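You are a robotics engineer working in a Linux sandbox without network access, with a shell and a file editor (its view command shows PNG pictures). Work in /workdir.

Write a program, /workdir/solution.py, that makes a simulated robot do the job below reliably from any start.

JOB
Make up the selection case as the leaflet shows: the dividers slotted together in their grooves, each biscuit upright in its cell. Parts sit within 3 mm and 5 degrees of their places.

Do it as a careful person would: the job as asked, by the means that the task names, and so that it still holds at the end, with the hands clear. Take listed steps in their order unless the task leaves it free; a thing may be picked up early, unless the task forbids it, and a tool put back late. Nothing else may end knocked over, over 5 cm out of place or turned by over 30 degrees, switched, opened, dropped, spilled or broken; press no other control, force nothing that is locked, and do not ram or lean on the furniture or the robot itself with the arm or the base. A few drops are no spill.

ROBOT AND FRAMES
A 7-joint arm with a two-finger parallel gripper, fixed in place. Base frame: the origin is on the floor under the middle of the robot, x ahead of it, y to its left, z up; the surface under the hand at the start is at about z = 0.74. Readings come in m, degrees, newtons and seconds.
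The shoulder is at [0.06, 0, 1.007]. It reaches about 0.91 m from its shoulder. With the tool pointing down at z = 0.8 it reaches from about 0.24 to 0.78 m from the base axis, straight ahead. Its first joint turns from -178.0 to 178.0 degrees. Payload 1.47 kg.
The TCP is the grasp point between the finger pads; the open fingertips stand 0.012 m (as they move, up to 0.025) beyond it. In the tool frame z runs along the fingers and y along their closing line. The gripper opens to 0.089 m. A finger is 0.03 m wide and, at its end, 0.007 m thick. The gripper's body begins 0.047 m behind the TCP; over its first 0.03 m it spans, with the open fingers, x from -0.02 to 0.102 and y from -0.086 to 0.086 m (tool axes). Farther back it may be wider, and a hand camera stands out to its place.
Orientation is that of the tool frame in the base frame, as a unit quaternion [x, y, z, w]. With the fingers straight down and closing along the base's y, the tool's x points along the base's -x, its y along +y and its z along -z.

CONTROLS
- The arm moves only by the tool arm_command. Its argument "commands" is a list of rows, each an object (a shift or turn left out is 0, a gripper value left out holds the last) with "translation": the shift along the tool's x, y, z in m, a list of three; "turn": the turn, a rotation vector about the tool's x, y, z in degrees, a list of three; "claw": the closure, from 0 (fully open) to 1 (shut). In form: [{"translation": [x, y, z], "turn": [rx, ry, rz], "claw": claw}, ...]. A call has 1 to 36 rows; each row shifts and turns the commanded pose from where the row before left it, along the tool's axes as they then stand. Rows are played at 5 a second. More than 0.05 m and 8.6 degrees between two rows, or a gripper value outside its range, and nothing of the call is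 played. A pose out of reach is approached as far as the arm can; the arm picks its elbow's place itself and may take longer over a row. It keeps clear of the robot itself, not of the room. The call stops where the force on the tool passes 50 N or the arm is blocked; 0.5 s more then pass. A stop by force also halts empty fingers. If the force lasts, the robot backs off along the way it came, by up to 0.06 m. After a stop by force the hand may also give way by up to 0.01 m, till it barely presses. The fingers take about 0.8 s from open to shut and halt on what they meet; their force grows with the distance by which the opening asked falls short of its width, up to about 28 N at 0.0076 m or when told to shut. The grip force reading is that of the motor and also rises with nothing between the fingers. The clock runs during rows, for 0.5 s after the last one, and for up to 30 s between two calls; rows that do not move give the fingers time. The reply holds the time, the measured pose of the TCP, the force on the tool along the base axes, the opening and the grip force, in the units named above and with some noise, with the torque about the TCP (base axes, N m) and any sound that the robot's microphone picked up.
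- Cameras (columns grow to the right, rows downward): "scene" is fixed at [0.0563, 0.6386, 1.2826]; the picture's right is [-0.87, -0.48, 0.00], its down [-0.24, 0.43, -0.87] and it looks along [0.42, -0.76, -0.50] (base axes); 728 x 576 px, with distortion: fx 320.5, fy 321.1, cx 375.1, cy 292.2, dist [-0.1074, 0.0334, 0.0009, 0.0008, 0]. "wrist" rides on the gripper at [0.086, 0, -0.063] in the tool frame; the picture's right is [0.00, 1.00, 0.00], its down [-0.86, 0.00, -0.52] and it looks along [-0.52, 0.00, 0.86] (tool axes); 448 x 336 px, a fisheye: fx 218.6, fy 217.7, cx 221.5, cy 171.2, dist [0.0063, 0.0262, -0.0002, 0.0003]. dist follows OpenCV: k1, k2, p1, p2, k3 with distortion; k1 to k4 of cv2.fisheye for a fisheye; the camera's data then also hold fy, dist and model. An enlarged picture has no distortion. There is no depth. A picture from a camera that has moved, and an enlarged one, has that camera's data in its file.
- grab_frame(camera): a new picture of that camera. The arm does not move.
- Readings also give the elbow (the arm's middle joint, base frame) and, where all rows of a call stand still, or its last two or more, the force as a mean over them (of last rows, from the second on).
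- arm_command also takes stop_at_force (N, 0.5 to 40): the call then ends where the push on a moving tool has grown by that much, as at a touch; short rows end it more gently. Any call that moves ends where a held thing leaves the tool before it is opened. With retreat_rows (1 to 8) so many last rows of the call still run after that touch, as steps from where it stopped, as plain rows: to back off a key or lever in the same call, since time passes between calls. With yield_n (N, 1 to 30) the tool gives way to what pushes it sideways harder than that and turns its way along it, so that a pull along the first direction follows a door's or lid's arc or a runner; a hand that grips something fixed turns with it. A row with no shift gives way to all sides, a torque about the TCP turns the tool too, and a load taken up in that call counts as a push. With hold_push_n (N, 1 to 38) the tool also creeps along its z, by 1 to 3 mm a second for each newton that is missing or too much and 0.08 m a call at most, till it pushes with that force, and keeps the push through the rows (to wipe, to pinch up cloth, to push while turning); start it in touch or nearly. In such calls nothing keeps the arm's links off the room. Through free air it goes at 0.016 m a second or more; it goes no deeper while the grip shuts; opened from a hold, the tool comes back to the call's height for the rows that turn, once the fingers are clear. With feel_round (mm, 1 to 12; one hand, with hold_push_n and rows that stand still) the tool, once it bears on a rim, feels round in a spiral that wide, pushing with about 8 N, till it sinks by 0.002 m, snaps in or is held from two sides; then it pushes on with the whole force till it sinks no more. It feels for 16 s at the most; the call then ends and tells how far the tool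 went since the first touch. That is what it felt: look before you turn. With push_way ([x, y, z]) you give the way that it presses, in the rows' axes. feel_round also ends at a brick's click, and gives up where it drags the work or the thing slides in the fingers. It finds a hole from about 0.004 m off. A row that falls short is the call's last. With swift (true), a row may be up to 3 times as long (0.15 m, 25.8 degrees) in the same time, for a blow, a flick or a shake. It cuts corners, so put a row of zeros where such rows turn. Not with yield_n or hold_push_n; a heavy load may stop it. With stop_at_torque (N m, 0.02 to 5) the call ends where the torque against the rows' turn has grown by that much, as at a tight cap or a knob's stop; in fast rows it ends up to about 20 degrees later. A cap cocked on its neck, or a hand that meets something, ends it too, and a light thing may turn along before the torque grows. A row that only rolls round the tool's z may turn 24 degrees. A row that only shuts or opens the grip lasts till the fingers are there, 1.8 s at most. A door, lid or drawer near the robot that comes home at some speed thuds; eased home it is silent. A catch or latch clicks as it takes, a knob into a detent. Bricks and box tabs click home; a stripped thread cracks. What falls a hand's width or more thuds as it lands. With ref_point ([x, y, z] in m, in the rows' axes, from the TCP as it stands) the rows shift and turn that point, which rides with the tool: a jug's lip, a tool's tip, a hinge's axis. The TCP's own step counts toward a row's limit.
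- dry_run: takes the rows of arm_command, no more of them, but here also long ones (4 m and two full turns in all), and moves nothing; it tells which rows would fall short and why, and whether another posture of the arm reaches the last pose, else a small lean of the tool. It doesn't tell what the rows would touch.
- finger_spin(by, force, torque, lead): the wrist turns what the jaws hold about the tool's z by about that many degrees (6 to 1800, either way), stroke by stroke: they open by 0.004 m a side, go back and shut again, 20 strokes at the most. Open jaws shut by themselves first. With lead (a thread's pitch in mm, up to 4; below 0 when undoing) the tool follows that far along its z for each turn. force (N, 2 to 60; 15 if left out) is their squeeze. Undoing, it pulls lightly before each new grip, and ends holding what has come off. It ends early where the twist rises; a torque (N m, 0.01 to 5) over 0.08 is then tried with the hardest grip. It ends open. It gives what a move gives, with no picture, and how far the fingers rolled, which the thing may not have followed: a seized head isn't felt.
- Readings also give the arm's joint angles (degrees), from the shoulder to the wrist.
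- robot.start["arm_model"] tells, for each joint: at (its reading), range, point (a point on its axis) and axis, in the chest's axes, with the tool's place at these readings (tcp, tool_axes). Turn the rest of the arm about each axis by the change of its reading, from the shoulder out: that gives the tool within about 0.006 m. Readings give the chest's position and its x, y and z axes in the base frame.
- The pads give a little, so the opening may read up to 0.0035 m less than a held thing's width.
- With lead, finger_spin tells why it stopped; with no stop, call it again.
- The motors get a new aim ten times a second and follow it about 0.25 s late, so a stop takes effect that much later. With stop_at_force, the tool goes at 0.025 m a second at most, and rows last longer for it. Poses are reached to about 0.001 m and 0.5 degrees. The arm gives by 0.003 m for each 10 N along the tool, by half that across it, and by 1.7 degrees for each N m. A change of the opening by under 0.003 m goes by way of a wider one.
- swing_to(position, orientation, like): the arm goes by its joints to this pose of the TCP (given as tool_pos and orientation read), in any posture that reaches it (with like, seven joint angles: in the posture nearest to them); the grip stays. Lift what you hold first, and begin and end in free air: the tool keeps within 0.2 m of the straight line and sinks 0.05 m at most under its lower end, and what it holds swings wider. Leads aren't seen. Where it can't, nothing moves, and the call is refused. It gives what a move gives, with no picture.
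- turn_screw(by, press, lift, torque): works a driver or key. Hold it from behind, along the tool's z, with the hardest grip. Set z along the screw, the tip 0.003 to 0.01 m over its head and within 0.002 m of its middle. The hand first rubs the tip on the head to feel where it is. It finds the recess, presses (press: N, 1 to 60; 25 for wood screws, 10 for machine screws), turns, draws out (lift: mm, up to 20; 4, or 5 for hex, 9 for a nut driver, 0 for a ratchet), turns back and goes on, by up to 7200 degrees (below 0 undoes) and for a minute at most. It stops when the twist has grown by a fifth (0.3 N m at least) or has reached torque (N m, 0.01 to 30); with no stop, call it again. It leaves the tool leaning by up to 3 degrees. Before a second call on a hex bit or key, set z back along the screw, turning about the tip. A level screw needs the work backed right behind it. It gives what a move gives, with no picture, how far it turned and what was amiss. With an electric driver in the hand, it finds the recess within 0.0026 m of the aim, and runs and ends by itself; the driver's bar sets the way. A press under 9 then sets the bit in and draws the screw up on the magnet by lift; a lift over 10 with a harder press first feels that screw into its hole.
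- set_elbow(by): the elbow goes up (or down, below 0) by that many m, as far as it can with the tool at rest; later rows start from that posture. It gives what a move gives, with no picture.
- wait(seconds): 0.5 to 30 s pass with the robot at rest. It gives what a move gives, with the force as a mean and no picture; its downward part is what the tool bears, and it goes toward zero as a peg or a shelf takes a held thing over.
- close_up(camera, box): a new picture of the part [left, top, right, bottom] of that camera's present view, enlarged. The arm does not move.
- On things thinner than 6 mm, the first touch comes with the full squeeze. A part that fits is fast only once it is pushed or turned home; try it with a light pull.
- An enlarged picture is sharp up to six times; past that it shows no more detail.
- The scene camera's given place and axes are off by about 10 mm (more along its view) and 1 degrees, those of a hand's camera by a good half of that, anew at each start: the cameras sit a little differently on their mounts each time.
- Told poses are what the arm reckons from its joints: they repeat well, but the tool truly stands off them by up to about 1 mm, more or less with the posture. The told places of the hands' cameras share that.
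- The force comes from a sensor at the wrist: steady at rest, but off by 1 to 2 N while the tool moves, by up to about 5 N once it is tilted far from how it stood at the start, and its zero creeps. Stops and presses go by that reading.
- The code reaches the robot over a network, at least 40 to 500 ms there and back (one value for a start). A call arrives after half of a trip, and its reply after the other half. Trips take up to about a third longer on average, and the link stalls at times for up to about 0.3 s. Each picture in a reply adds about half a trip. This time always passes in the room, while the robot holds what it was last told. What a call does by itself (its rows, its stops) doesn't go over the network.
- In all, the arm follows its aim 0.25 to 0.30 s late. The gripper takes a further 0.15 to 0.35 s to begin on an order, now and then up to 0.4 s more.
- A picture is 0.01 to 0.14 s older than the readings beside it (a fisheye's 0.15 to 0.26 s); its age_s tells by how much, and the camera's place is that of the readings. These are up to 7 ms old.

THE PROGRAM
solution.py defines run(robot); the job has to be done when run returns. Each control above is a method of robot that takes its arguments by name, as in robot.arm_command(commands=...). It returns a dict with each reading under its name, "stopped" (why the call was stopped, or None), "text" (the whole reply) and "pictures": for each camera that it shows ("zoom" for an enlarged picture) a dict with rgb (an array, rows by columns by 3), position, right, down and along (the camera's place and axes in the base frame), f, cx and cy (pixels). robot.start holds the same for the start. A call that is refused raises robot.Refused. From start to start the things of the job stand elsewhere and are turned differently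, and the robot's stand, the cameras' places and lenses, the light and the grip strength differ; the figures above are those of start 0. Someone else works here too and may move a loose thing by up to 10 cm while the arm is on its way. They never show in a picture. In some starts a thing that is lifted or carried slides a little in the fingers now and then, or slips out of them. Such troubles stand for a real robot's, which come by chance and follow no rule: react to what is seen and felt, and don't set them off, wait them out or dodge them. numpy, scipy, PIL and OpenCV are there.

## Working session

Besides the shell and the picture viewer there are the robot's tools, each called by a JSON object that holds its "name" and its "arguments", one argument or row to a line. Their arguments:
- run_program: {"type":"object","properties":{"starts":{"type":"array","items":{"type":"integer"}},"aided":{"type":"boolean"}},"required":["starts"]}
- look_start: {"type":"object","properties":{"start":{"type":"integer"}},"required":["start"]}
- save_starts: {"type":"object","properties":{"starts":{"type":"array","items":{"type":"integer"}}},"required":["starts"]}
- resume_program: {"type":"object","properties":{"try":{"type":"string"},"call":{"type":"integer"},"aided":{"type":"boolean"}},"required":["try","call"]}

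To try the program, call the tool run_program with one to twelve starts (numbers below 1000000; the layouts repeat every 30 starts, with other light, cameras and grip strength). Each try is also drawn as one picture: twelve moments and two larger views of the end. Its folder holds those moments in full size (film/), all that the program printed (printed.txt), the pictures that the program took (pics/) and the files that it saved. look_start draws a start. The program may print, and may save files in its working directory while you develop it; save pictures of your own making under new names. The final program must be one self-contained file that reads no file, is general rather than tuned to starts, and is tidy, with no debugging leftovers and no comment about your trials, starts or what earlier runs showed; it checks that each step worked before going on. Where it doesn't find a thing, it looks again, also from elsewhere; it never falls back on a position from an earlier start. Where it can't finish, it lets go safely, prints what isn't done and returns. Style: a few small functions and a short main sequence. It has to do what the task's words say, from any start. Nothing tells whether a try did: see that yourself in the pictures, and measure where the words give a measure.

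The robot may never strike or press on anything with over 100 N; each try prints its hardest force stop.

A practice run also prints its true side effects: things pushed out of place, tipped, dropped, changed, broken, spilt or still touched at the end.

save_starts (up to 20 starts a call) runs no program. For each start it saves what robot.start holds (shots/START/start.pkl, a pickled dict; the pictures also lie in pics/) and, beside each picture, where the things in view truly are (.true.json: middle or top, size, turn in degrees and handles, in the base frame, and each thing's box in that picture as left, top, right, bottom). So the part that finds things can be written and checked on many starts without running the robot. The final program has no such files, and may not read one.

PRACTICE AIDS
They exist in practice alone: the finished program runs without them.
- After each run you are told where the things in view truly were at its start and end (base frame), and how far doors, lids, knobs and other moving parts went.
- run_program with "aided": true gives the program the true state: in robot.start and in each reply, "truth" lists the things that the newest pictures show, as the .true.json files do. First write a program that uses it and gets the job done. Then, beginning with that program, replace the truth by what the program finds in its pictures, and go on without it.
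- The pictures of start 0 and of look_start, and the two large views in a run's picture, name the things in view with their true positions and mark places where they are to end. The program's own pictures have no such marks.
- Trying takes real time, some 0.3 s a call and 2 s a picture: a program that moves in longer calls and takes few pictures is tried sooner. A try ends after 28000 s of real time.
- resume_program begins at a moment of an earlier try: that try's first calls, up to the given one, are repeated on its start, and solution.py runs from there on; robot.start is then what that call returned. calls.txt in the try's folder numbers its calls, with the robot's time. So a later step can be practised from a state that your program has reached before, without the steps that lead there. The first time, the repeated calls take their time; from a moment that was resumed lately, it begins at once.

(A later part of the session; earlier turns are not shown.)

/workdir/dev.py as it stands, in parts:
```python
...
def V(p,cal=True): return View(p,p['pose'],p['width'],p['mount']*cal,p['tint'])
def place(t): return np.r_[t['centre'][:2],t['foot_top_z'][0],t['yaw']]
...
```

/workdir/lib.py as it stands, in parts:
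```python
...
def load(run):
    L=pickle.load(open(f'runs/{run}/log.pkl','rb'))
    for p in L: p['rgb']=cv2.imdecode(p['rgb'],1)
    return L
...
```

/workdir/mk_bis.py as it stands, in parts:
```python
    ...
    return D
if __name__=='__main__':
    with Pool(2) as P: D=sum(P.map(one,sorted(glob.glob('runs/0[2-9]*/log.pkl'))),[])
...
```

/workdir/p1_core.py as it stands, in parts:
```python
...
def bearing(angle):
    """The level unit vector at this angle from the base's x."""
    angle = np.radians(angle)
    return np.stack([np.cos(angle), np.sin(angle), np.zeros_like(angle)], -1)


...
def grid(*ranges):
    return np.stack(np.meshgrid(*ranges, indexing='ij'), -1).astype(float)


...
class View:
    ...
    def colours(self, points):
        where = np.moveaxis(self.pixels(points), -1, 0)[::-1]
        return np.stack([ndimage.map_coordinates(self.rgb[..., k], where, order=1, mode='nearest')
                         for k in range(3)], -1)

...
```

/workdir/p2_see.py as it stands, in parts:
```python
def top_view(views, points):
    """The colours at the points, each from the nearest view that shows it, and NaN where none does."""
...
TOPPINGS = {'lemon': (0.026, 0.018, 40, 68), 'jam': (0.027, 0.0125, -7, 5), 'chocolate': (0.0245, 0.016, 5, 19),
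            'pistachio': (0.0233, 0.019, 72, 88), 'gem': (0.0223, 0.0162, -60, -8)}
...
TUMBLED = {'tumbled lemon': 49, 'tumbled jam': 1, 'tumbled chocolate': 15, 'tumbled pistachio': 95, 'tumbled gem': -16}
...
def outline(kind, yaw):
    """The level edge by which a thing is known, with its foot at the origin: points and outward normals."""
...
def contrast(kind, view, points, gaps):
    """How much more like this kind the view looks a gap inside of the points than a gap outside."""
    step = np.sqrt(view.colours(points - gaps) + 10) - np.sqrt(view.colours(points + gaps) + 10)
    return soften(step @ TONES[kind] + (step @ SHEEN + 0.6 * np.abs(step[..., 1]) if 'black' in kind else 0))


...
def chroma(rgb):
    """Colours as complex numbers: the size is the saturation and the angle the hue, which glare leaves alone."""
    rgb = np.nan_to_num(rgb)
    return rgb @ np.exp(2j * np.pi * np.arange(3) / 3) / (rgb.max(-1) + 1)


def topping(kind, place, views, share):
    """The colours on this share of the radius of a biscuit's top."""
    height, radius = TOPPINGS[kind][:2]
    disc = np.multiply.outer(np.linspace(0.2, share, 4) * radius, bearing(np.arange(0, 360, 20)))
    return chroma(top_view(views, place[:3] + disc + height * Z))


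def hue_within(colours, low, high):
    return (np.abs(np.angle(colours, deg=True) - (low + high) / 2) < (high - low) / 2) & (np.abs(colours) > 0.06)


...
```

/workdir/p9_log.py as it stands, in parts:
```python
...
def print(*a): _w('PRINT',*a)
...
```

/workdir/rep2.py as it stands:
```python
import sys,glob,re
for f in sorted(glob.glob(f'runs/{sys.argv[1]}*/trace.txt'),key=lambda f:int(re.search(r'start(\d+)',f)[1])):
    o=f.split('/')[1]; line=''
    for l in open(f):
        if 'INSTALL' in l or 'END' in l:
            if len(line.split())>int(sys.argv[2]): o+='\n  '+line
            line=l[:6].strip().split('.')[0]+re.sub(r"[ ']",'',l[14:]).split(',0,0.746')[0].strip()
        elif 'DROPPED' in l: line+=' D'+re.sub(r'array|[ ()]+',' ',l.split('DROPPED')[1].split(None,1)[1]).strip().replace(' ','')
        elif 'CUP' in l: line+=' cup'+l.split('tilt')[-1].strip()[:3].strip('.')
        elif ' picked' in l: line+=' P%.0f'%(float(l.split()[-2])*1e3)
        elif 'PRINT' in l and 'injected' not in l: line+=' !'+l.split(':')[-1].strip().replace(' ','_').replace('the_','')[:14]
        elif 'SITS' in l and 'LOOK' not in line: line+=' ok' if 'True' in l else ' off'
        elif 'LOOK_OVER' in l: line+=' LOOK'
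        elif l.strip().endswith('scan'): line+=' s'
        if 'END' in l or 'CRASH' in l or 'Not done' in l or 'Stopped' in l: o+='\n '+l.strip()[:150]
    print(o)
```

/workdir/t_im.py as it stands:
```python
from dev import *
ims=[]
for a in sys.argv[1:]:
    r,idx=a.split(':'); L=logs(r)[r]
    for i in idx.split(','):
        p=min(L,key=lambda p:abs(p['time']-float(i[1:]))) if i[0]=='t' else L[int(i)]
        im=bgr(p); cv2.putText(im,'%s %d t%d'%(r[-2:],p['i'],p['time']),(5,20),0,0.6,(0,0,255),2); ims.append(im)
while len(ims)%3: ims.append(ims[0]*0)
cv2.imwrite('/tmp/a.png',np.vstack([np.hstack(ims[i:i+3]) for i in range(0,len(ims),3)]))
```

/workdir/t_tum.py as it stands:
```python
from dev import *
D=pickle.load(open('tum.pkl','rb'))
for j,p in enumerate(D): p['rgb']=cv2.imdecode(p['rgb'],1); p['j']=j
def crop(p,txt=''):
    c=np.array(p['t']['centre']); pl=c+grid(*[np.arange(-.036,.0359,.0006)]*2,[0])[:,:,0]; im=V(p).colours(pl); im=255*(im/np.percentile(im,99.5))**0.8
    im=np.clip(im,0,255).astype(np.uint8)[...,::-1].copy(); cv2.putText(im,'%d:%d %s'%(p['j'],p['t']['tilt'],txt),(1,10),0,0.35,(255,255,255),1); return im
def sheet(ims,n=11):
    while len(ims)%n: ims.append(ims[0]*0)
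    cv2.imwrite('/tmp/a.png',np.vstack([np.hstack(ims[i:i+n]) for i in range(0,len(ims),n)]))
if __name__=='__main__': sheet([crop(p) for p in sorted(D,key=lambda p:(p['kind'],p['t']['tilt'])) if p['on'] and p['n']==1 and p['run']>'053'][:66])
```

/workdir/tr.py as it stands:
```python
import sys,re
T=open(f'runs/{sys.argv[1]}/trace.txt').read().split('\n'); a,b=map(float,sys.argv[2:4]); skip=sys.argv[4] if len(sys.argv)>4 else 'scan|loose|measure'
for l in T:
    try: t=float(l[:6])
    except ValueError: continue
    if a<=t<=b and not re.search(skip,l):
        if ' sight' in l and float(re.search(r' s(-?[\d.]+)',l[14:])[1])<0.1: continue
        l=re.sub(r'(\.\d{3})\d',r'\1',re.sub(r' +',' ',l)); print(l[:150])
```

```bash
cd /workdir && python3 t_tum.py; cat runs/053_start6008/printed.txt | tail -5; ls runs/053_start6008 | head; python3 - <<'E'
import pickle
D=pickle.load(open('/workdir/tum.pkl','rb'))
print(D[-1]['t'])
for p in sorted([p for p in D if p['on'] and p['n']==1],key=lambda p:(p['kind'],p['t']['tilt'])): print(p['kind'][:3],p['t']['tilt'],round((p['t']['centre'][2]-.746)*1e3,1),[round((z-.746)*1e3) for z in p['t']['foot_top_z']],end=' | ')
E
```

```text
calls.txt
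film
film.png
log.pkl
pics
printed.txt
solution.py
trace.txt
{'name': 'lemon round', 'centre': [0.498, 0.168, 0.765], 'size': [0.041, 0.041, 0.027], 'yaw': -29.0, 'tilt': 82, 'foot_top_z': [0.74, 0.791]}
cho 82 18.0 [-8, 44] | cho 82 19.0 [-6, 45] | cho 104 21.0 [-10, 51] | cho 105 20.0 [-11, 51] | cho 135 21.0 [-9, 50] | cho 136 21.0 [-9, 50] | cho 137 20.0 [-9, 50] | cho 180 13.0 [0, 27] | cho 180 13.0 [0, 27] | cho 180 13.0 [0, 27] | cho 180 13.0 [0, 27] | gem 82 19.0 [-6, 45] | gem 82 19.0 [-11, 49] | gem 126 21.0 [-6, 49] | gem 130 21.0 [-6, 48] | gem 132 21.0 [-9, 51] | gem 133 21.0 [-9, 51] | gem 135 21.0 [-9, 50] | gem 139 20.0 [-6, 46] | gem 139 20.0 [-9, 49] | gem 144 20.0 [-8, 47] | gem 168 16.0 [-3, 35] | gem 170 16.0 [-3, 34] | gem 180 13.0 [0, 27] | gem 180 13.0 [0, 27] | jam 82 19.0 [-11, 49] | jam 82 19.0 [-6, 45] | jam 82 19.0 [-6, 45] | jam 82 19.0 [-6, 45] | jam 82 19.0 [-11, 49] | jam 82 19.0 [-11, 49] | jam 129 21.0 [-10, 52] | jam 129 21.0 [-10, 52] | jam 135 21.0 [-6, 47] | jam 136 21.0 [-6, 47] | jam 137 20.0 [-9, 50] | jam 138 20.0 [-8, 49] | jam 168 16.0 [-3, 35] | lem 82 19.0 [-11, 49] | lem 82 19.0 [-11, 49] | lem 82 19.0 [-11, 49] | lem 82 19.0 [-11, 49] | lem 82 19.0 [-11, 49] | lem 82 19.0 [-11, 49] | lem 82 19.0 [-11, 49] | lem 82 19.0 [-6, 45] | lem 82 19.0 [-6, 45] | lem 82 19.0 [-11, 49] | lem 82 19.0 [-6, 45] | lem 82 19.0 [-6, 45] | lem 133 21.0 [-8, 50] | lem 180 13.0 [0, 27] | lem 180 13.0 [0, 27] | pis 82 19.0 [-6, 45] | pis 82 19.0 [-11, 49] | pis 82 19.0 [-11, 49] | pis 82 19.0 [-6, 45] | pis 82 19.0 [-11, 49] | pis 127 21.0 [-6, 48] | pis 128 21.0 [-6, 48] | pis 140 20.0 [-6, 46] | pis 168 16.0 [-2, 34] | pis 180 13.0 [0, 27] | pis 180 13.0 [0, 27] | 
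```

View /tmp/a.png

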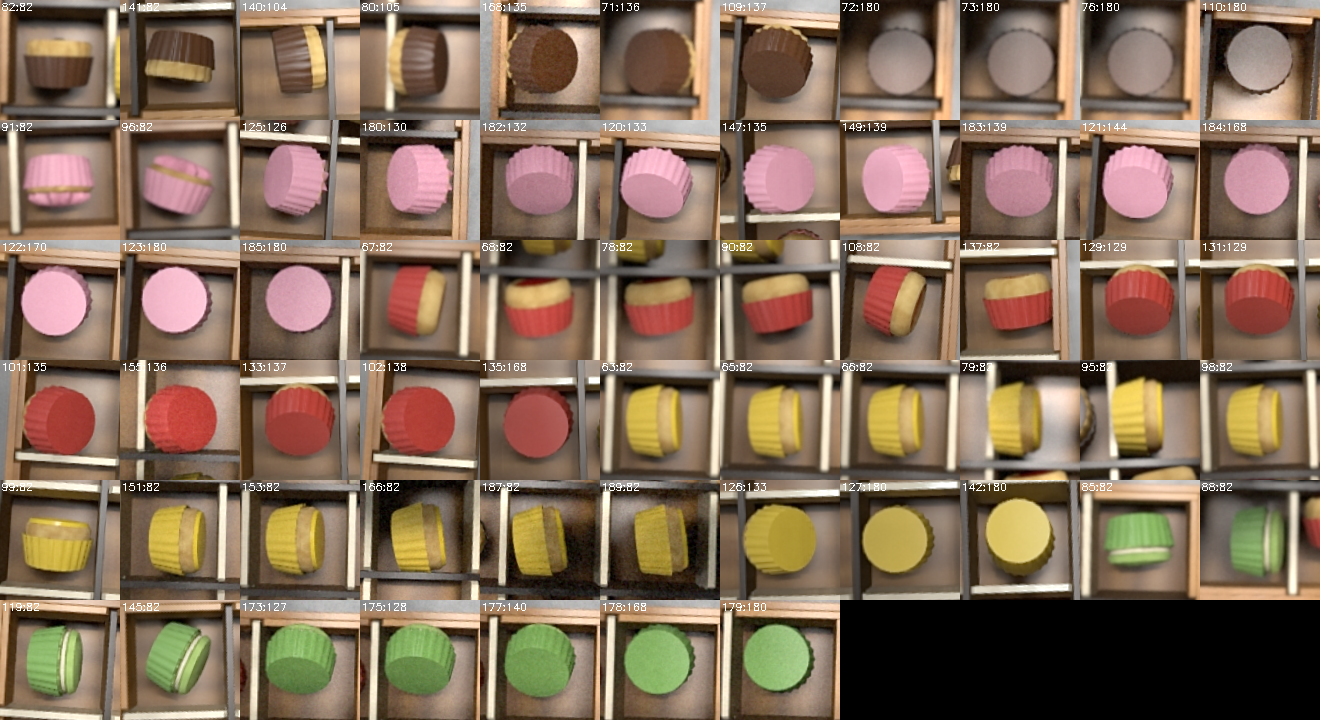

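```bash
cd /workdir && python3 rep2.py 053 3 | cut -c1-260; cat runs/053_start6008/calls.txt | sed -n '100,104p' | cut -c1-250
```

```text
053_start348
  189(lemon,0,0 P40 D[-3.,-2.],82,[0.735,0.795] s off !fingers_did_no s off P38 off P39 ok
  331(jam,-1,0 P40 D[-3.,5.],82,[0.735,0.795] s cup82 P37 P40 ok
  452(jam,1,0 P40 D[-14.,-3.],82,[0.74,0.791] s s s !it_is_not_to_b
  558(chocolate,0,1 P40 D[7.,10.],136,[0.737,0.796] s cup136 !held_thing_lef s cup180 !fingers_did_no s cup180 !fingers_did_no s cup180 !fingers_did_no s cup180 !fingers_did_no s cup180 !fingers_did_no s cup180 !fingers_did_no s cup180 !fingers_did_no s cup180
  1494(chocolate,0,-1 s cup105 P35 cup180 P40 cup82 P39 P38 D[-0.,0.],82,[0.738,0.79] s P40 !something_is_i s P39 !something_is_i s P39 !something_is_i s P40 !something_is_i s cup82 P27 cup82 P37 cup180 P37 cup105 P37 P39 ok
  2071(pistachio,-1,1 P40 D[-6.,-0.],82,[0.735,0.795] s cup82 P27 cup82 P39 cup180 P40 cup105 P39 P40 ok
  2300(pistachio,1,-1 P40 D[2.,11.],82,[0.735,0.795] s cup82 P28 !fingers_did_no s P40 ok
  2455(gem,1,1 P40 D[1.,-4.],82,[0.74,0.791] s cup82 P26 cup82 P39 cup180 P40 cup105 P39 P39 ok
  2675(gem,-1,-1 P40 D[-0.,-1.],82,[0.735,0.795] s cup82 P27 cup82 P39 P40 ok LOOK
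 2873.8 PRINT Not done: jam biscuit for place (1, 0), chocolate biscuit for place (0, 1)
  2837(lemon,0,0 off P38 ok !jam_biscuit_fo
 2873.8 END [  0.1   0.1   1.    0.1  11.    1.2  13.8 123.    1.    1.2   1.8   0.8   1.2] tilt 82.0 cpu 345
053_start6001
  169(lemon,0,0 P39 D[7.,1.],82,[0.735,0.795] s off !fingers_did_no s off !fingers_did_no s off !fingers_did_no s off !fingers_did_no s off !fingers_did_no s off !fingers_did_no s off !fingers_did_no s off !fingers_did_no s off !fingers_did_no s off !fingers_d
  923(jam,-1,0 s P40 D[-7.,-9.],135,[0.74,0.793] s cup135 P37 !held_thing_lef s cup138 !held_thing_lef s cup143 P37 cup180 P40 cup180 P40 cup180 P40 cup180 P40 cup105 P39 P40 !held_thing_lef s P40 ok
  1355(jam,1,0 cup82 P39 cup180 P40 cup105 P39 P39 D[3.,10.],82,[0.735,0.795] s cup82 P37 P40 ok
  1581(chocolate,0,1 P39 D[-7.,9.],137,[0.737,0.796] s cup137 !held_thing_lef s cup180 P34 cup167 P38 cup180 P39 cup180 P39 cup180 P39 cup180 P39 cup180 P39 cup180 P39 cup180 P39 cup180 P39 cup180 P39 cup180 P39 cup180 P39 cup180 P39 cup180 P39 cup180 P39 cup1
  2223(chocolate,0,-1 cup180 P38 cup180 P38 cup180 P38 cup180 P38 cup180 P38 cup180 P38 cup180 P38 cup180 P38 cup180 P38 cup180 P38 cup180 P38 cup180 P38 cup180 P38 cup180 P38 cup180 P38 cup180 P38 cup180 P38 cup180 P38 cup180 P38 cup180 P38
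  2858(pistachio,-1,1 P40 D[2.,2.],82,[0.74,0.791] s cup82 P35 P40 ok
  2974(pistachio,1,-1 P39 D[16.,25.],0,[0.77,0.797] s off P39 ok
  3057(gem,1,1 P40 D[-6.,10.],133,[0.737,0.797] s cup133 !fingers_did_no s cup144 !fingers_did_no s cup170 !fingers_did_no s cup180 P35 cup82 P39 P39 ok
 3463.9 PRINT Not done: lemon biscuit for place (0, 0), chocolate biscuit for place (0, 1), chocolate biscuit for place (0, -1)
  3299(gem,-1,-1 P40 D[12.,6.],126,[0.74,0.795] s cup126 P38 cup82 P39 P40 ok LOOK !lemon_biscuit_
 3463.9 END [  0.2   1.1   0.9   0.2  12.    1.2   0.4 333.4 290.    1.5   0.5   0.5   1.5] tilt 180.0 cpu 370
053_start6004
  159(lemon,0,0 P40 D[-10.,5.],133,[0.738,0.796] s off P37 off P37 ok
  259(jam,-1,0 P39 D[6.,10.],129,[0.736,0.798] s cup129 !fingers_did_no s cup128 !fingers_did_no s cup129 !fingers_did_no s cup129 !fingers_did_no s cup130 !fingers_did_no s cup130 !fingers_did_no s cup130 !fingers_did_no s cup131 !fingers_did_no s cup131 !fin
  884(jam,1,0 s cup137 !fingers_did_no s cup140 !fingers_did_no s cup143 !fingers_did_no s cup168 P35 cup82 P39 P40 D[11.,4.],82,[0.735,0.795] s cup82 P28 cup82 P39 cup180 !fingers_did_no s P39 ok
  1254(chocolate,0,1 P40 D[12.,8.],104,[0.736,0.797] s cup104 P37 P38 ok
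  1367(chocolate,0,-1 P40 D[-4.,0.],82,[0.74,0.791] s s s !it_is_not_to_b
  1451(pistachio,-1,1 P39 D[4.,1.],82,[0.735,0.795] s cup82 P37 P39 ok
  1574(pistachio,1,-1 P40 D[-5.,1.],0,[0.746,0.773] s off P36 off P38 ok
  1668(gem,1,1 P40 D[-9.,-9.],135,[0.737,0.796] s cup135 P37 cup180 P40 cup82 P39 P40 ok
 2001.6 PRINT Not done: jam biscuit for place (-1, 0), chocolate biscuit for place (0, -1)
  1842(gem,-1,-1 P40 D[9.,-7.],139,[0.74,0.792] s cup139 P37 cup82 P39 P39 ok LOOK !jam_biscuit_fo
 2001.6 END [  0.1   0.1   0.1   1.    1.  124.    0.2   1.3   7.9   0.2   2.5   0.8   1.2] tilt 180.0 cpu 332
053_start6008
  204(lemon,0,0 P40 D[6.,6.],82,[0.74,0.791] s off P37 ok
  308(jam,-1,0 P40 D[10.,-10.],136,[0.74,0.793] s cup136 P38 cup180 P40 cup180 P40 cup180 P40 cup180 P39 cup180 P40 cup180 P39 cup180 P39 cup180 P40 cup180 P39 cup180 P39 cup82 P39 P40 ok
  844(jam,1,0 P40 D[2.,4.],0,[0.746,0.773] s off P36 ok
  940(chocolate,0,1 s P40 D[-7.,9.],0,[0.746,0.773] s off !fingers_did_no s off !held_thing_lef s off P38 ok
  1143(chocolate,0,-1 P40 D[-1.,-9.],135,[0.737,0.796] s cup135 P34 cup180 P37 s s s cup180 P37 cup82 P35 cup0 P36 P37 ok
  1552(pistachio,-1,1 P40 D[-9.,-5.],127,[0.74,0.794] s cup127 !fingers_did_no s cup127 !fingers_did_no s cup128 !fingers_did_no s cup128 !fingers_did_no s cup128 !fingers_did_no s cup129 !fingers_did_no s cup129 !fingers_did_no s cup129 !fingers_did_no s cup1
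  2276(pistachio,1,-1 cup180 P39 cup180 P39 cup180 P39 cup180 P39 cup180 P39 cup180 P39 cup180 P39 cup180 P40 cup180 P39 cup180 P40 cup180 P39 cup180 P39 cup180 P40 cup180 P40 cup180 P39 cup180 P39 cup180 P39 cup180 P39 cup180 P39 cup180 P39
  3018(gem,1,1 P39 D[-4.,10.],130,[0.74,0.794] s cup130 P38 cup82 P39 P39 ok
  3201(gem,-1,-1 P40 D[-8.,5.],132,[0.737,0.797] s cup132 !fingers_did_no s cup139 !fingers_did_no s cup168 !fingers_did_no s cup180 P35 cup82 P39 P40 ok LOOK
  3509(lemon,0,0 off P39 ok
 3566.1 PRINT Not done: pistachio biscuit for place (-1, 1), pistachio biscuit for place (1, -1)
 3566.1 END [  0.1   0.1   0.1   1.5   6.3   2.    0.8   0.2   1.2 338.6 176.4   0.2   0.9] tilt 82.0 cpu 193
100 190.6 s arm_command
101 194.5 s arm_command
102 196.2 s arm_command
103 198.4 s arm_command
104 199.9 s arm_command
```

```bash
cd /workdir && cat > t_pl.py <<'E'
from t_tum import *
def pleats(kind,view,middle):
    plane = middle[:3] + grid(*(np.arange(-.05,.05,0.001) for half in (0,1)), [0.025])[:, :, 0]
    rgb=top_view([view], plane)
    colour = chroma(cv2.blur(rgb, (3, 3))) / np.exp(1j * np.radians(TUMBLED[kind]))
    alike = (np.abs(np.angle(colour, deg=True)) < 7) & (np.abs(colour) > 0.11)
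    labels, count = ndimage.label(ndimage.binary_opening(ndimage.binary_closing(alike), iterations=4))
    for label in range(count):
        m=labels == label + 1; points = plane[m, :2]
        variances, directions = np.linalg.eigh(np.cov(points.T))
        if 0.0035 ** 2 < variances[0] and 0.007 ** 2 < variances[1] < 0.015 ** 2:
            sh=np.log(np.nan_to_num(rgb).sum(-1)+10); rip=ndimage.gaussian_laplace(sh,0.8); inner=ndimage.binary_erosion(m,iterations=3)
            yaws=np.arange(0,180,5); k=np.multiply.outer(1/np.arange(0.0038,0.0056,0.0003),bearing(yaws+90))
            S=np.abs(np.exp(2j*np.pi*k@plane[inner].T)@rip[inner]).max(0)
            yield points.mean(0),yaws[S.argmax()],S.max()/np.median(S),variances[1]/variances[0]
ims=[]
for p in sorted([p for p in D if p['on'] and p['n']==1],key=lambda p:(p['kind'],p['t']['tilt']))[:77]:
    c=np.array(p['t']['centre']); r=next(pleats('tumbled '+p['kind'],V(p),np.r_[c[:2],0.742]),None)
    im=crop(p,'%.1f %.1f'%r[2:] if r else 'none')
    if r:
        a,b=((((r[0]-c[:2]+s*0.012*bearing(r[1])[:2])+.036)/.0006)[::-1].astype(int) for s in (-1,1)); cv2.line(im,tuple(a),tuple(b),(255,0,0),1)
    ims.append(im)
sheet(ims)
E
python3 t_pl.py
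```

```text
(no output)
```

View /tmp/a.png

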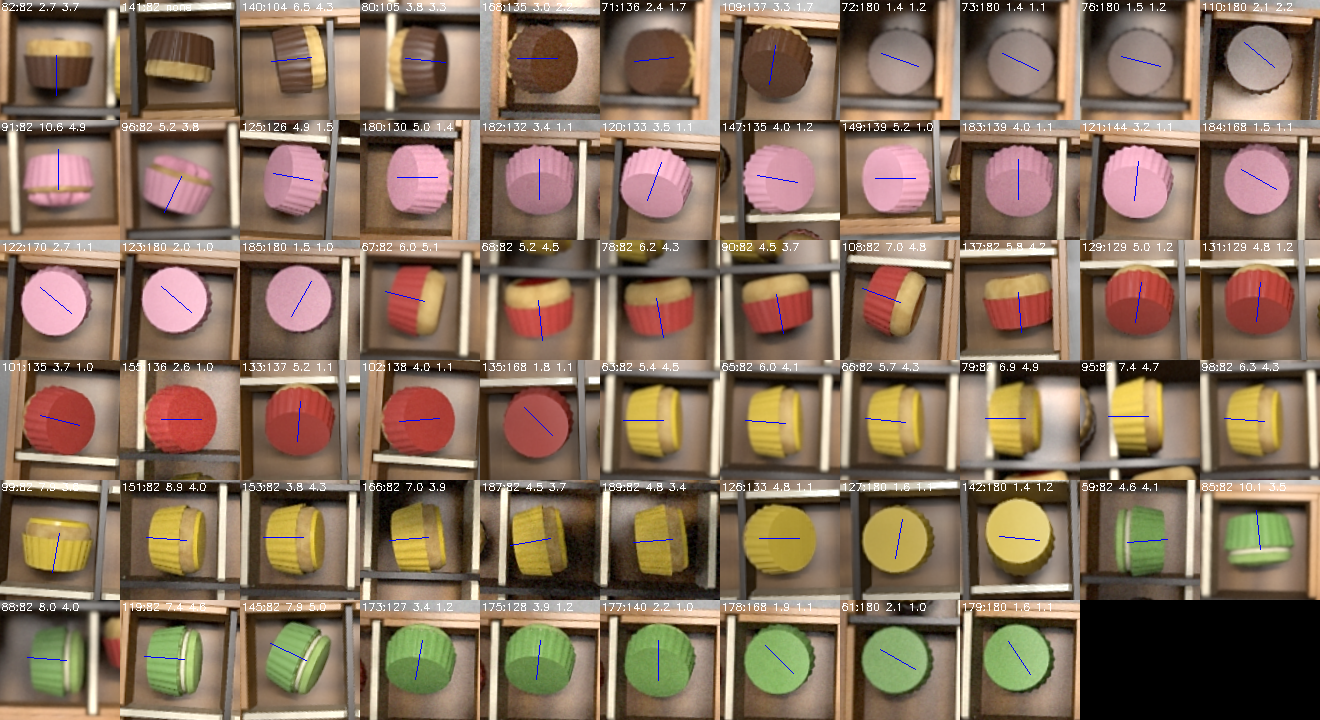

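```bash
cd /workdir && python3 tr.py 053_start348 2345 2400 | cut -c1-220; echo; python3 tr.py 053_start348 1005 1050 | cut -c1-220; grep -n "^\S* 23[67]" runs/053_start348/calls.txt; python3 t_im.py 053_start348:t2340,t2343,t2346,t2358,t2395,t2398
```

```text
2352.8 sight 282 pistachio [0.799 0.107 0.755 0. ] s0.11 err [-0.3 1.7 20. ] dyaw 0.0 tilt 82
2352.8 top_to_left CUP 282 tumbled pistachio [ 0.799 0.098 0.742 -92.953 ] s0.25 err [-0.8 -7.8 7. ] dyaw -86.0 tilt 82
2359.9 lower [ 0.2 -0.3 1.6] [0.5, -1.1, 1.8]
2368.5 picked [ 0.794 0.103 0.796 -2.929 9.851 0.712] 0.028 26.4
2368.5 spot [0.66 0.001 0.74 0. ]
2368.5 SET_DOWN
2372.8 lower [ 0.2 -1.2 51.6] [1.4, 0.9, 1.8]
2378.7 UNWIND [ 0.5 -0.1 1.02 0.35 62.1 -0.08] [8.7, -24.0, -39.7, 162.3, -45.4, -24.0, 14.9]
2386.9 sight 283 pistachio [ 0.664 -0.030 0.74 0. ] s0.38 err [ 0.8 -1.8 -3. ] dyaw -0.0 tilt 0
2390.4 tri 284 pistachio [ 0.664 -0.030 0.741 0. ] s0.35 err [ 0.5 -1.2 -1.4] dyaw -0.0 tilt 0
2398.3 lower [-1.1 -1.5 9.9] [1.0, 0.4, -0.2]

1015.4 top_to_left CUP 139 tumbled chocolate [0.742 0.268 0.742 0. ] s0.25 err [ 0.5 -0.6 -4. ] dyaw 65.0 tilt 180
1023.6 lower [0.3 0.5 6.4] [0.8, -0.5, 0.2]
1028.0 picked [ 0.737 0.266 0.795 -2.194 4.821 -0.366] 0.035 7.8
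1028.0 spot [0.66 0.01 0.74 0. ]
1028.0 SET_DOWN
1029.8 STOP stopped in row 6: the held thing left the tool; the commanded pose is now the me [0.708, 0.194, 0.828] 0.032
1206:1206 2361.2 s arm_command
1207:1207 2366.8 s arm_command
1208:1208 2368.5 s arm_command
1209:1209 2371.7 s arm_command
1210:1210 2372.8 s arm_command
1211:1211 2374.1 s arm_command
1212:1212 2376.0 s arm_command
1213:1213 2378.7 s arm_command
```

View /tmp/a.png

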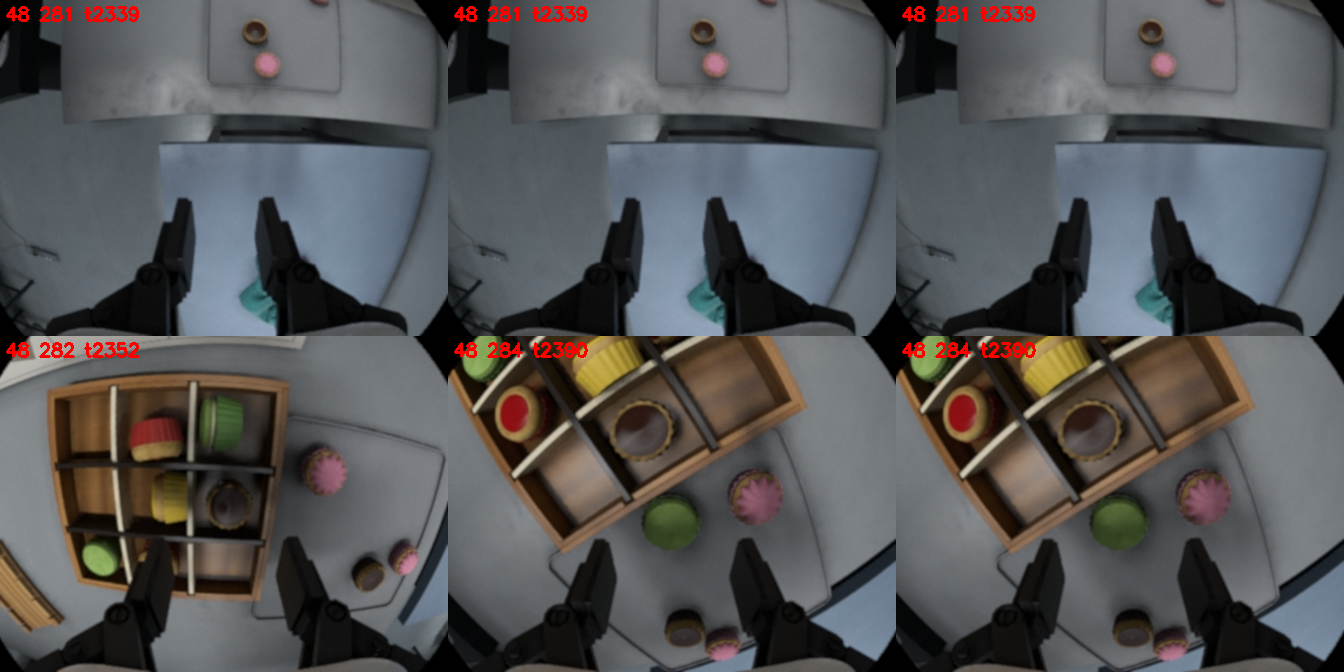

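```bash
cd /workdir && time python3 mk_bis.py && cat > t_up4.py <<'E'
from dev import *
D=pickle.load(open('bis.pkl','rb'))
def W(p): return V(dict(p,rgb=cv2.imdecode(p['rgb'],1)))
if __name__=='__main__':
    rows=[]; rng=np.random.default_rng(0)
    for k in TOPPINGS:
        up=[p for p in D if p['kind']==k and p['t']['tilt']<8]; dn=[p for p in D if p['kind']==k and p['t']['tilt']>30 and p['tri'][2]>0.1]
        dn=list({(p['t']['tilt'],p['a']['run']):p for p in dn}.values()); dn.sort(key=lambda p:-p['t']['tilt'])
        S=[up[i] for i in rng.choice(len(up),13-len(dn[:7]))]+dn[:7]; ims=[]
        for p in S:
            v=W(p['b']); place=p['tri'][1]; x,y,_=v.eye-place[:3]
            front = 0.019 * bearing(np.degrees(np.arctan2(y, x)) + np.arange(-50, 50, 1))
            im=v.colours(place[:3] + front + np.multiply.outer(np.arange(0.032, 0.0, -0.00025), [Z])); im=(255*(im/im.max())**.8).astype(np.uint8)[...,::-1].copy()
            cv2.putText(im,'%d %.2f'%(p['t']['tilt'],p['tri'][2]),(1,10),0,0.35,(255,255,255),1); im[[28,48,68,88],:6]=255; ims.append(im)
        rows.append(np.hstack(ims))
    cv2.imwrite('/tmp/a.png',np.vstack(rows))
E
python3 t_up4.py
```

```text
[(('chocolate', 0), 193), (('gem', 0), 168), (('gem', 1), 4), (('gem', 2), 2), (('gem', 3), 14), (('jam', 0), 187), (('jam', 1), 2), (('lemon', 0), 75), (('lemon', 2), 31), (('lemon', 3), 9), (('pistachio', 0), 197), (('pistachio', 1), 3), (('pistachio', 2), 8)]
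real	1m45.833s
user	2m24.287s
sys	0m7.040s
```

View /tmp/a.png

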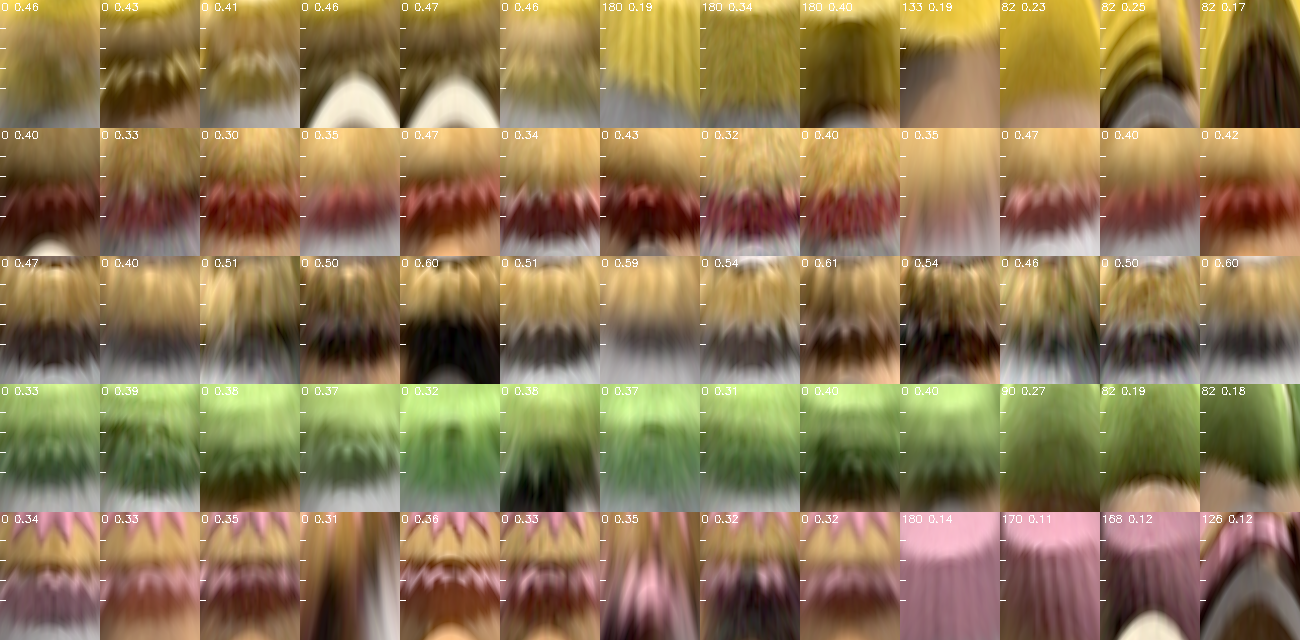

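```bash
cd /workdir && cat > t_up5.py <<'E'
from t_up4 import *
def feats(p):
    k=p['kind']; A,B=W(p['a']),W(p['b']); place=p['tri'][1]; x,y,_=B.eye-place[:3]
    front = 0.019 * bearing(np.degrees(np.arctan2(y, x)) + np.arange(-30, 31, 3))
    band=chroma(B.colours(place[:3] + front + np.multiply.outer(np.arange(0.019, 0.0241, 0.001), [Z]))).mean()
    top=topping(k,place,[B],0.6).mean()
    pts,n=outline(k,0); c=contrast(k,A,place[:3]+pts,0.0012*n)
    return [p['sight'][2],p['tri'][2],np.angle(band,deg=True),np.angle(band/top,deg=True),abs(band),abs(band/top),c.reshape(8,-1).mean(1).min(),hue_within(topping(k,place,[A],0.85),*TOPPINGS[k][2:]).mean(),np.hypot(x,y)]
for k in TOPPINGS:
    print(k,'sight tri hue dhue sat satratio round even dist')
    F=np.array([feats(p) for p in D if p['kind']==k and p['t']['tilt']<8]); print(np.percentile(F,[0,2,50,98,100],axis=0))
    S=[p for p in D if p['kind']==k and p['t']['tilt']>=8 and p['tri'][2]>0.12]
    for p in {(p['t']['tilt'],p['a']['run'],round(p['tri'][2],1)):p for p in S}.values(): print(' ',np.array(feats(p)),p['t']['tilt'],p['a']['run'],p['a']['i'])
E
python3 t_up5.py
```

```text
lemon sight tri hue dhue sat satratio round even dist
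[[  0.36   0.37  36.6  -11.52   0.46   0.66   0.21   0.83   0.07]
 [  0.37   0.38  36.78 -11.26   0.47   0.68   0.24   0.85   0.07]
 [  0.47   0.46  38.05  -9.5    0.55   0.9    0.48   1.     0.09]
 [  0.52   0.51  42.08  -5.31   0.66   1.12   0.58   1.     0.09]
 [  0.53   0.52  43.44  -3.56   0.66   1.16   0.58   1.     0.09]]
  [ 0.45  0.34 47.11  1.78  0.69  1.37  0.54  1.    0.09] 180 025_start123 16
  [ 0.28  0.19 48.51  2.02  0.66  1.13  0.06  1.    0.09] 180 025_start123 18
  [ 0.5   0.43 48.26  2.28  0.69  1.28  0.56  1.    0.09] 180 025_start131 15
  [ 0.38  0.34 48.3   2.08  0.67  1.24  0.32  1.    0.09] 180 025_start131 17
  [ 0.23  0.23 45.75  2.78  0.74  1.32  0.03  0.72  0.08] 82 053_start348 333
  [ 0.29  0.25 43.74  0.44  0.76  1.33  0.25  0.78  0.08] 82 053_start348 329
  [ 0.28  0.24 43.44  0.02  0.67  1.12  0.28  0.82  0.09] 82 053_start6001 37
  [ 0.27  0.25 44.2   0.53  0.66  1.11  0.32  0.75  0.09] 82 053_start6001 145
  [ 0.45  0.19 42.11 -4.71  0.58  0.81  0.04  1.    0.09] 133 053_start6004 37
  [ 0.54  0.47 47.31  0.74  0.77  1.36  0.54  1.    0.09] 180 053_start6004 43
  [ 0.47  0.4  45.41 -1.79  0.78  1.34  0.48  1.    0.12] 180 053_start6004 45
  [ 0.19  0.17 37.53 -8.76  0.66  1.05 -0.01  0.74  0.06] 82 053_start6008 299
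  [ 0.29  0.26 45.63  1.72  0.75  1.19  0.22  0.78  0.12] 82 053_start6008 43
jam sight tri hue dhue sat satratio round even dist
[[ 0.31  0.26 25.47 25.21  0.44  0.53 -0.1   0.79  0.05]
 [ 0.34  0.3  29.52 30.47  0.45  0.55  0.04  0.85  0.06]
 [ 0.41  0.38 34.71 35.86  0.55  0.77  0.24  0.97  0.09]
 [ 0.54  0.5  39.33 40.64  0.64  1.16  0.55  1.    0.09]
 [ 0.58  0.54 41.   42.32  0.67  1.42  0.57  1.    0.1 ]]
  [ 0.46  0.35 30.55 31.64  0.55  1.01  0.5   1.    0.08] 9 026_start132 63
chocolate sight tri hue dhue sat satratio round even dist
[[ 0.17  0.07 28.8  15.34  0.42  0.94 -0.4   0.35  0.07]
 [ 0.41  0.36 31.37 19.44  0.45  1.05  0.41  0.51  0.07]
 [ 0.61  0.53 37.34 25.86  0.53  2.77  0.66  0.93  0.08]
 [ 0.67  0.64 40.43 30.73  0.63  5.74  0.71  1.    0.09]
 [ 0.68  0.66 44.06 37.59  0.67  6.72  0.72  1.    0.09]]
pistachio sight tri hue dhue sat satratio round even dist
[[  0.24   0.23  67.29 -13.4    0.4    0.94   0.18   0.9    0.06]
 [  0.34   0.3   72.8   -7.85   0.41   0.97   0.31   1.     0.07]
 [  0.44   0.37  80.75  -0.69   0.44   1.04   0.48   1.     0.09]
 [  0.5    0.42  86.33   3.74   0.55   1.29   0.55   1.     0.09]
 [  0.51   0.45  90.15   5.62   0.57   1.33   0.57   1.     0.09]]
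  [ 0.44  0.32 86.27  4.72  0.43  1.04  0.47  1.    0.09] 9 026_start122 104
  [ 0.44  0.3  84.75  3.81  0.46  1.06  0.48  1.    0.09] 10 026_start125 116
  [ 0.37  0.24 87.06  5.6   0.46  1.1   0.43  1.    0.08] 12 026_start132 157
  [ 0.19  0.19 73.32 -5.89  0.54  1.26  0.08  0.31  0.09] 82 053_start6001 264
  [ 0.17  0.18 74.49 -5.92  0.53  1.29  0.11  0.29  0.09] 82 053_start6004 225
  [  0.16   0.17  26.03 -64.51   0.32   0.69   0.06   0.24   0.06] 90 6001 73
  [ 0.27  0.27 74.63 -6.71  0.49  1.15  0.25  0.57  0.12] 90 6001 106
  [ 0.18  0.14 78.29 -4.08  0.46  1.05 -0.07  0.43  0.09] 90 6001 104
gem sight tri hue dhue sat satratio round even dist
[[ 0.26  0.26 21.87 33.05  0.39  1.17  0.27  0.65  0.05]
 [ 0.28  0.27 27.57 40.26  0.42  1.28  0.31  0.96  0.05]
 [ 0.39  0.35 32.87 47.25  0.47  1.43  0.46  1.    0.09]
 [ 0.43  0.41 36.36 53.65  0.56  1.66  0.52  1.    0.09]
 [ 0.44  0.42 38.7  55.61  0.59  1.7   0.54  1.    0.09]]
  [  0.2    0.14 -15.42   0.81   0.29   1.12   0.01   1.     0.09] 180 025_start136 54
  [ 0.3   0.24 27.1  39.47  0.42  1.25  0.43  1.    0.09] 22 026_start122 159
  [ 0.3   0.23 28.56 41.37  0.41  1.22  0.43  1.    0.09] 20 026_start122 166
  [ 0.32  0.12 -9.98  5.03  0.35  1.19  0.04  1.    0.09] 168 053_start6008 276
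```

```bash
cd /workdir && cat > t_up6.py <<'E'
from t_up4 import *
R=[]
for p in D:
    if p['kind']!='lemon' or p['tri'][2]<0.22: continue
    k=p['kind']; A,B=W(p['a']),W(p['b']); place=p['tri'][1]; x,y,_=B.eye-place[:3]
    front = 0.019 * bearing(np.degrees(np.arctan2(y, x)) + np.arange(-30, 31, 3))
    band=chroma(B.colours(place[:3] + front + np.multiply.outer(np.arange(0.013, 0.0301, 0.002), [Z]))).mean(1)
    top=topping(k,place,[B],0.6).mean(); h=np.angle(band,deg=True)
    R.append((h[3:6].mean()-np.angle(top,deg=True),p['t']['tilt'],p['a']['run'],p['a']['i'],h.round(),np.angle(top,deg=True).round(),B.colours(place[None,:3]+0.026*Z)[0].round()))
R.sort(key=lambda r:r[0]); n=sum(r[1]<8 for r in R)
for r in R[n-9:n+5]: print('%.1f'%r[0],*r[1:])
E
python3 t_up6.py
```

```text
-7.0 0 050_start446 30 [47. 44. 41. 41. 40. 39. 41. 46. 49.] 47.0 [150. 126.  57.]
-6.8 0 026_start132 37 [46. 45. 43. 41. 39. 40. 42. 45. 47.] 47.0 [111.  95.  47.]
-6.8 0 053_start6008 30 [41. 40. 37. 39. 41. 41. 43. 45. 48.] 47.0 [89. 79. 45.]
-6.6 0 050_start425 50 [49. 47. 46. 43. 42. 41. 41. 44. 49.] 49.0 [140. 117.  27.]
-6.4 0 050_start324 49 [49. 47. 45. 43. 42. 41. 42. 45. 48.] 49.0 [150. 126.  34.]
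-6.3 0 051_start395 30 [49. 47. 44. 41. 41. 40. 41. 46. 48.] 47.0 [150. 129.  60.]
-6.3 0 050_start380 30 [48. 48. 46. 43. 42. 41. 42. 45. 48.] 48.0 [164. 143.  53.]
-4.5 0 051_start337 30 [45. 42. 41. 41. 42. 42. 44. 47. 49.] 46.0 [132. 114.  68.]
-3.6 0 053_start6004 30 [48. 47. 45. 44. 43. 43. 45. 46. 49.] 47.0 [144. 125.  70.]
-2.8 180 053_start6004 41 [44. 43. 43. 44. 45. 45. 45. 46. 47.] 47.0 [100.  84.  33.]
-1.9 180 053_start6004 45 [42. 42. 43. 45. 45. 46. 46. 47. 47.] 47.0 [99. 85. 35.]
-0.6 82 053_start6001 43 [37. 39. 42. 42. 42. 45. 45. 45. 44.] 44.0 [101.  83.  31.]
-0.2 82 053_start6001 49 [36. 42. 42. 42. 44. 45. 45. 44. 44.] 44.0 [93. 76. 31.]
0.1 82 053_start6001 103 [35. 41. 43. 42. 44. 45. 45. 45. 44.] 43.0 [100.  80.  31.]
```

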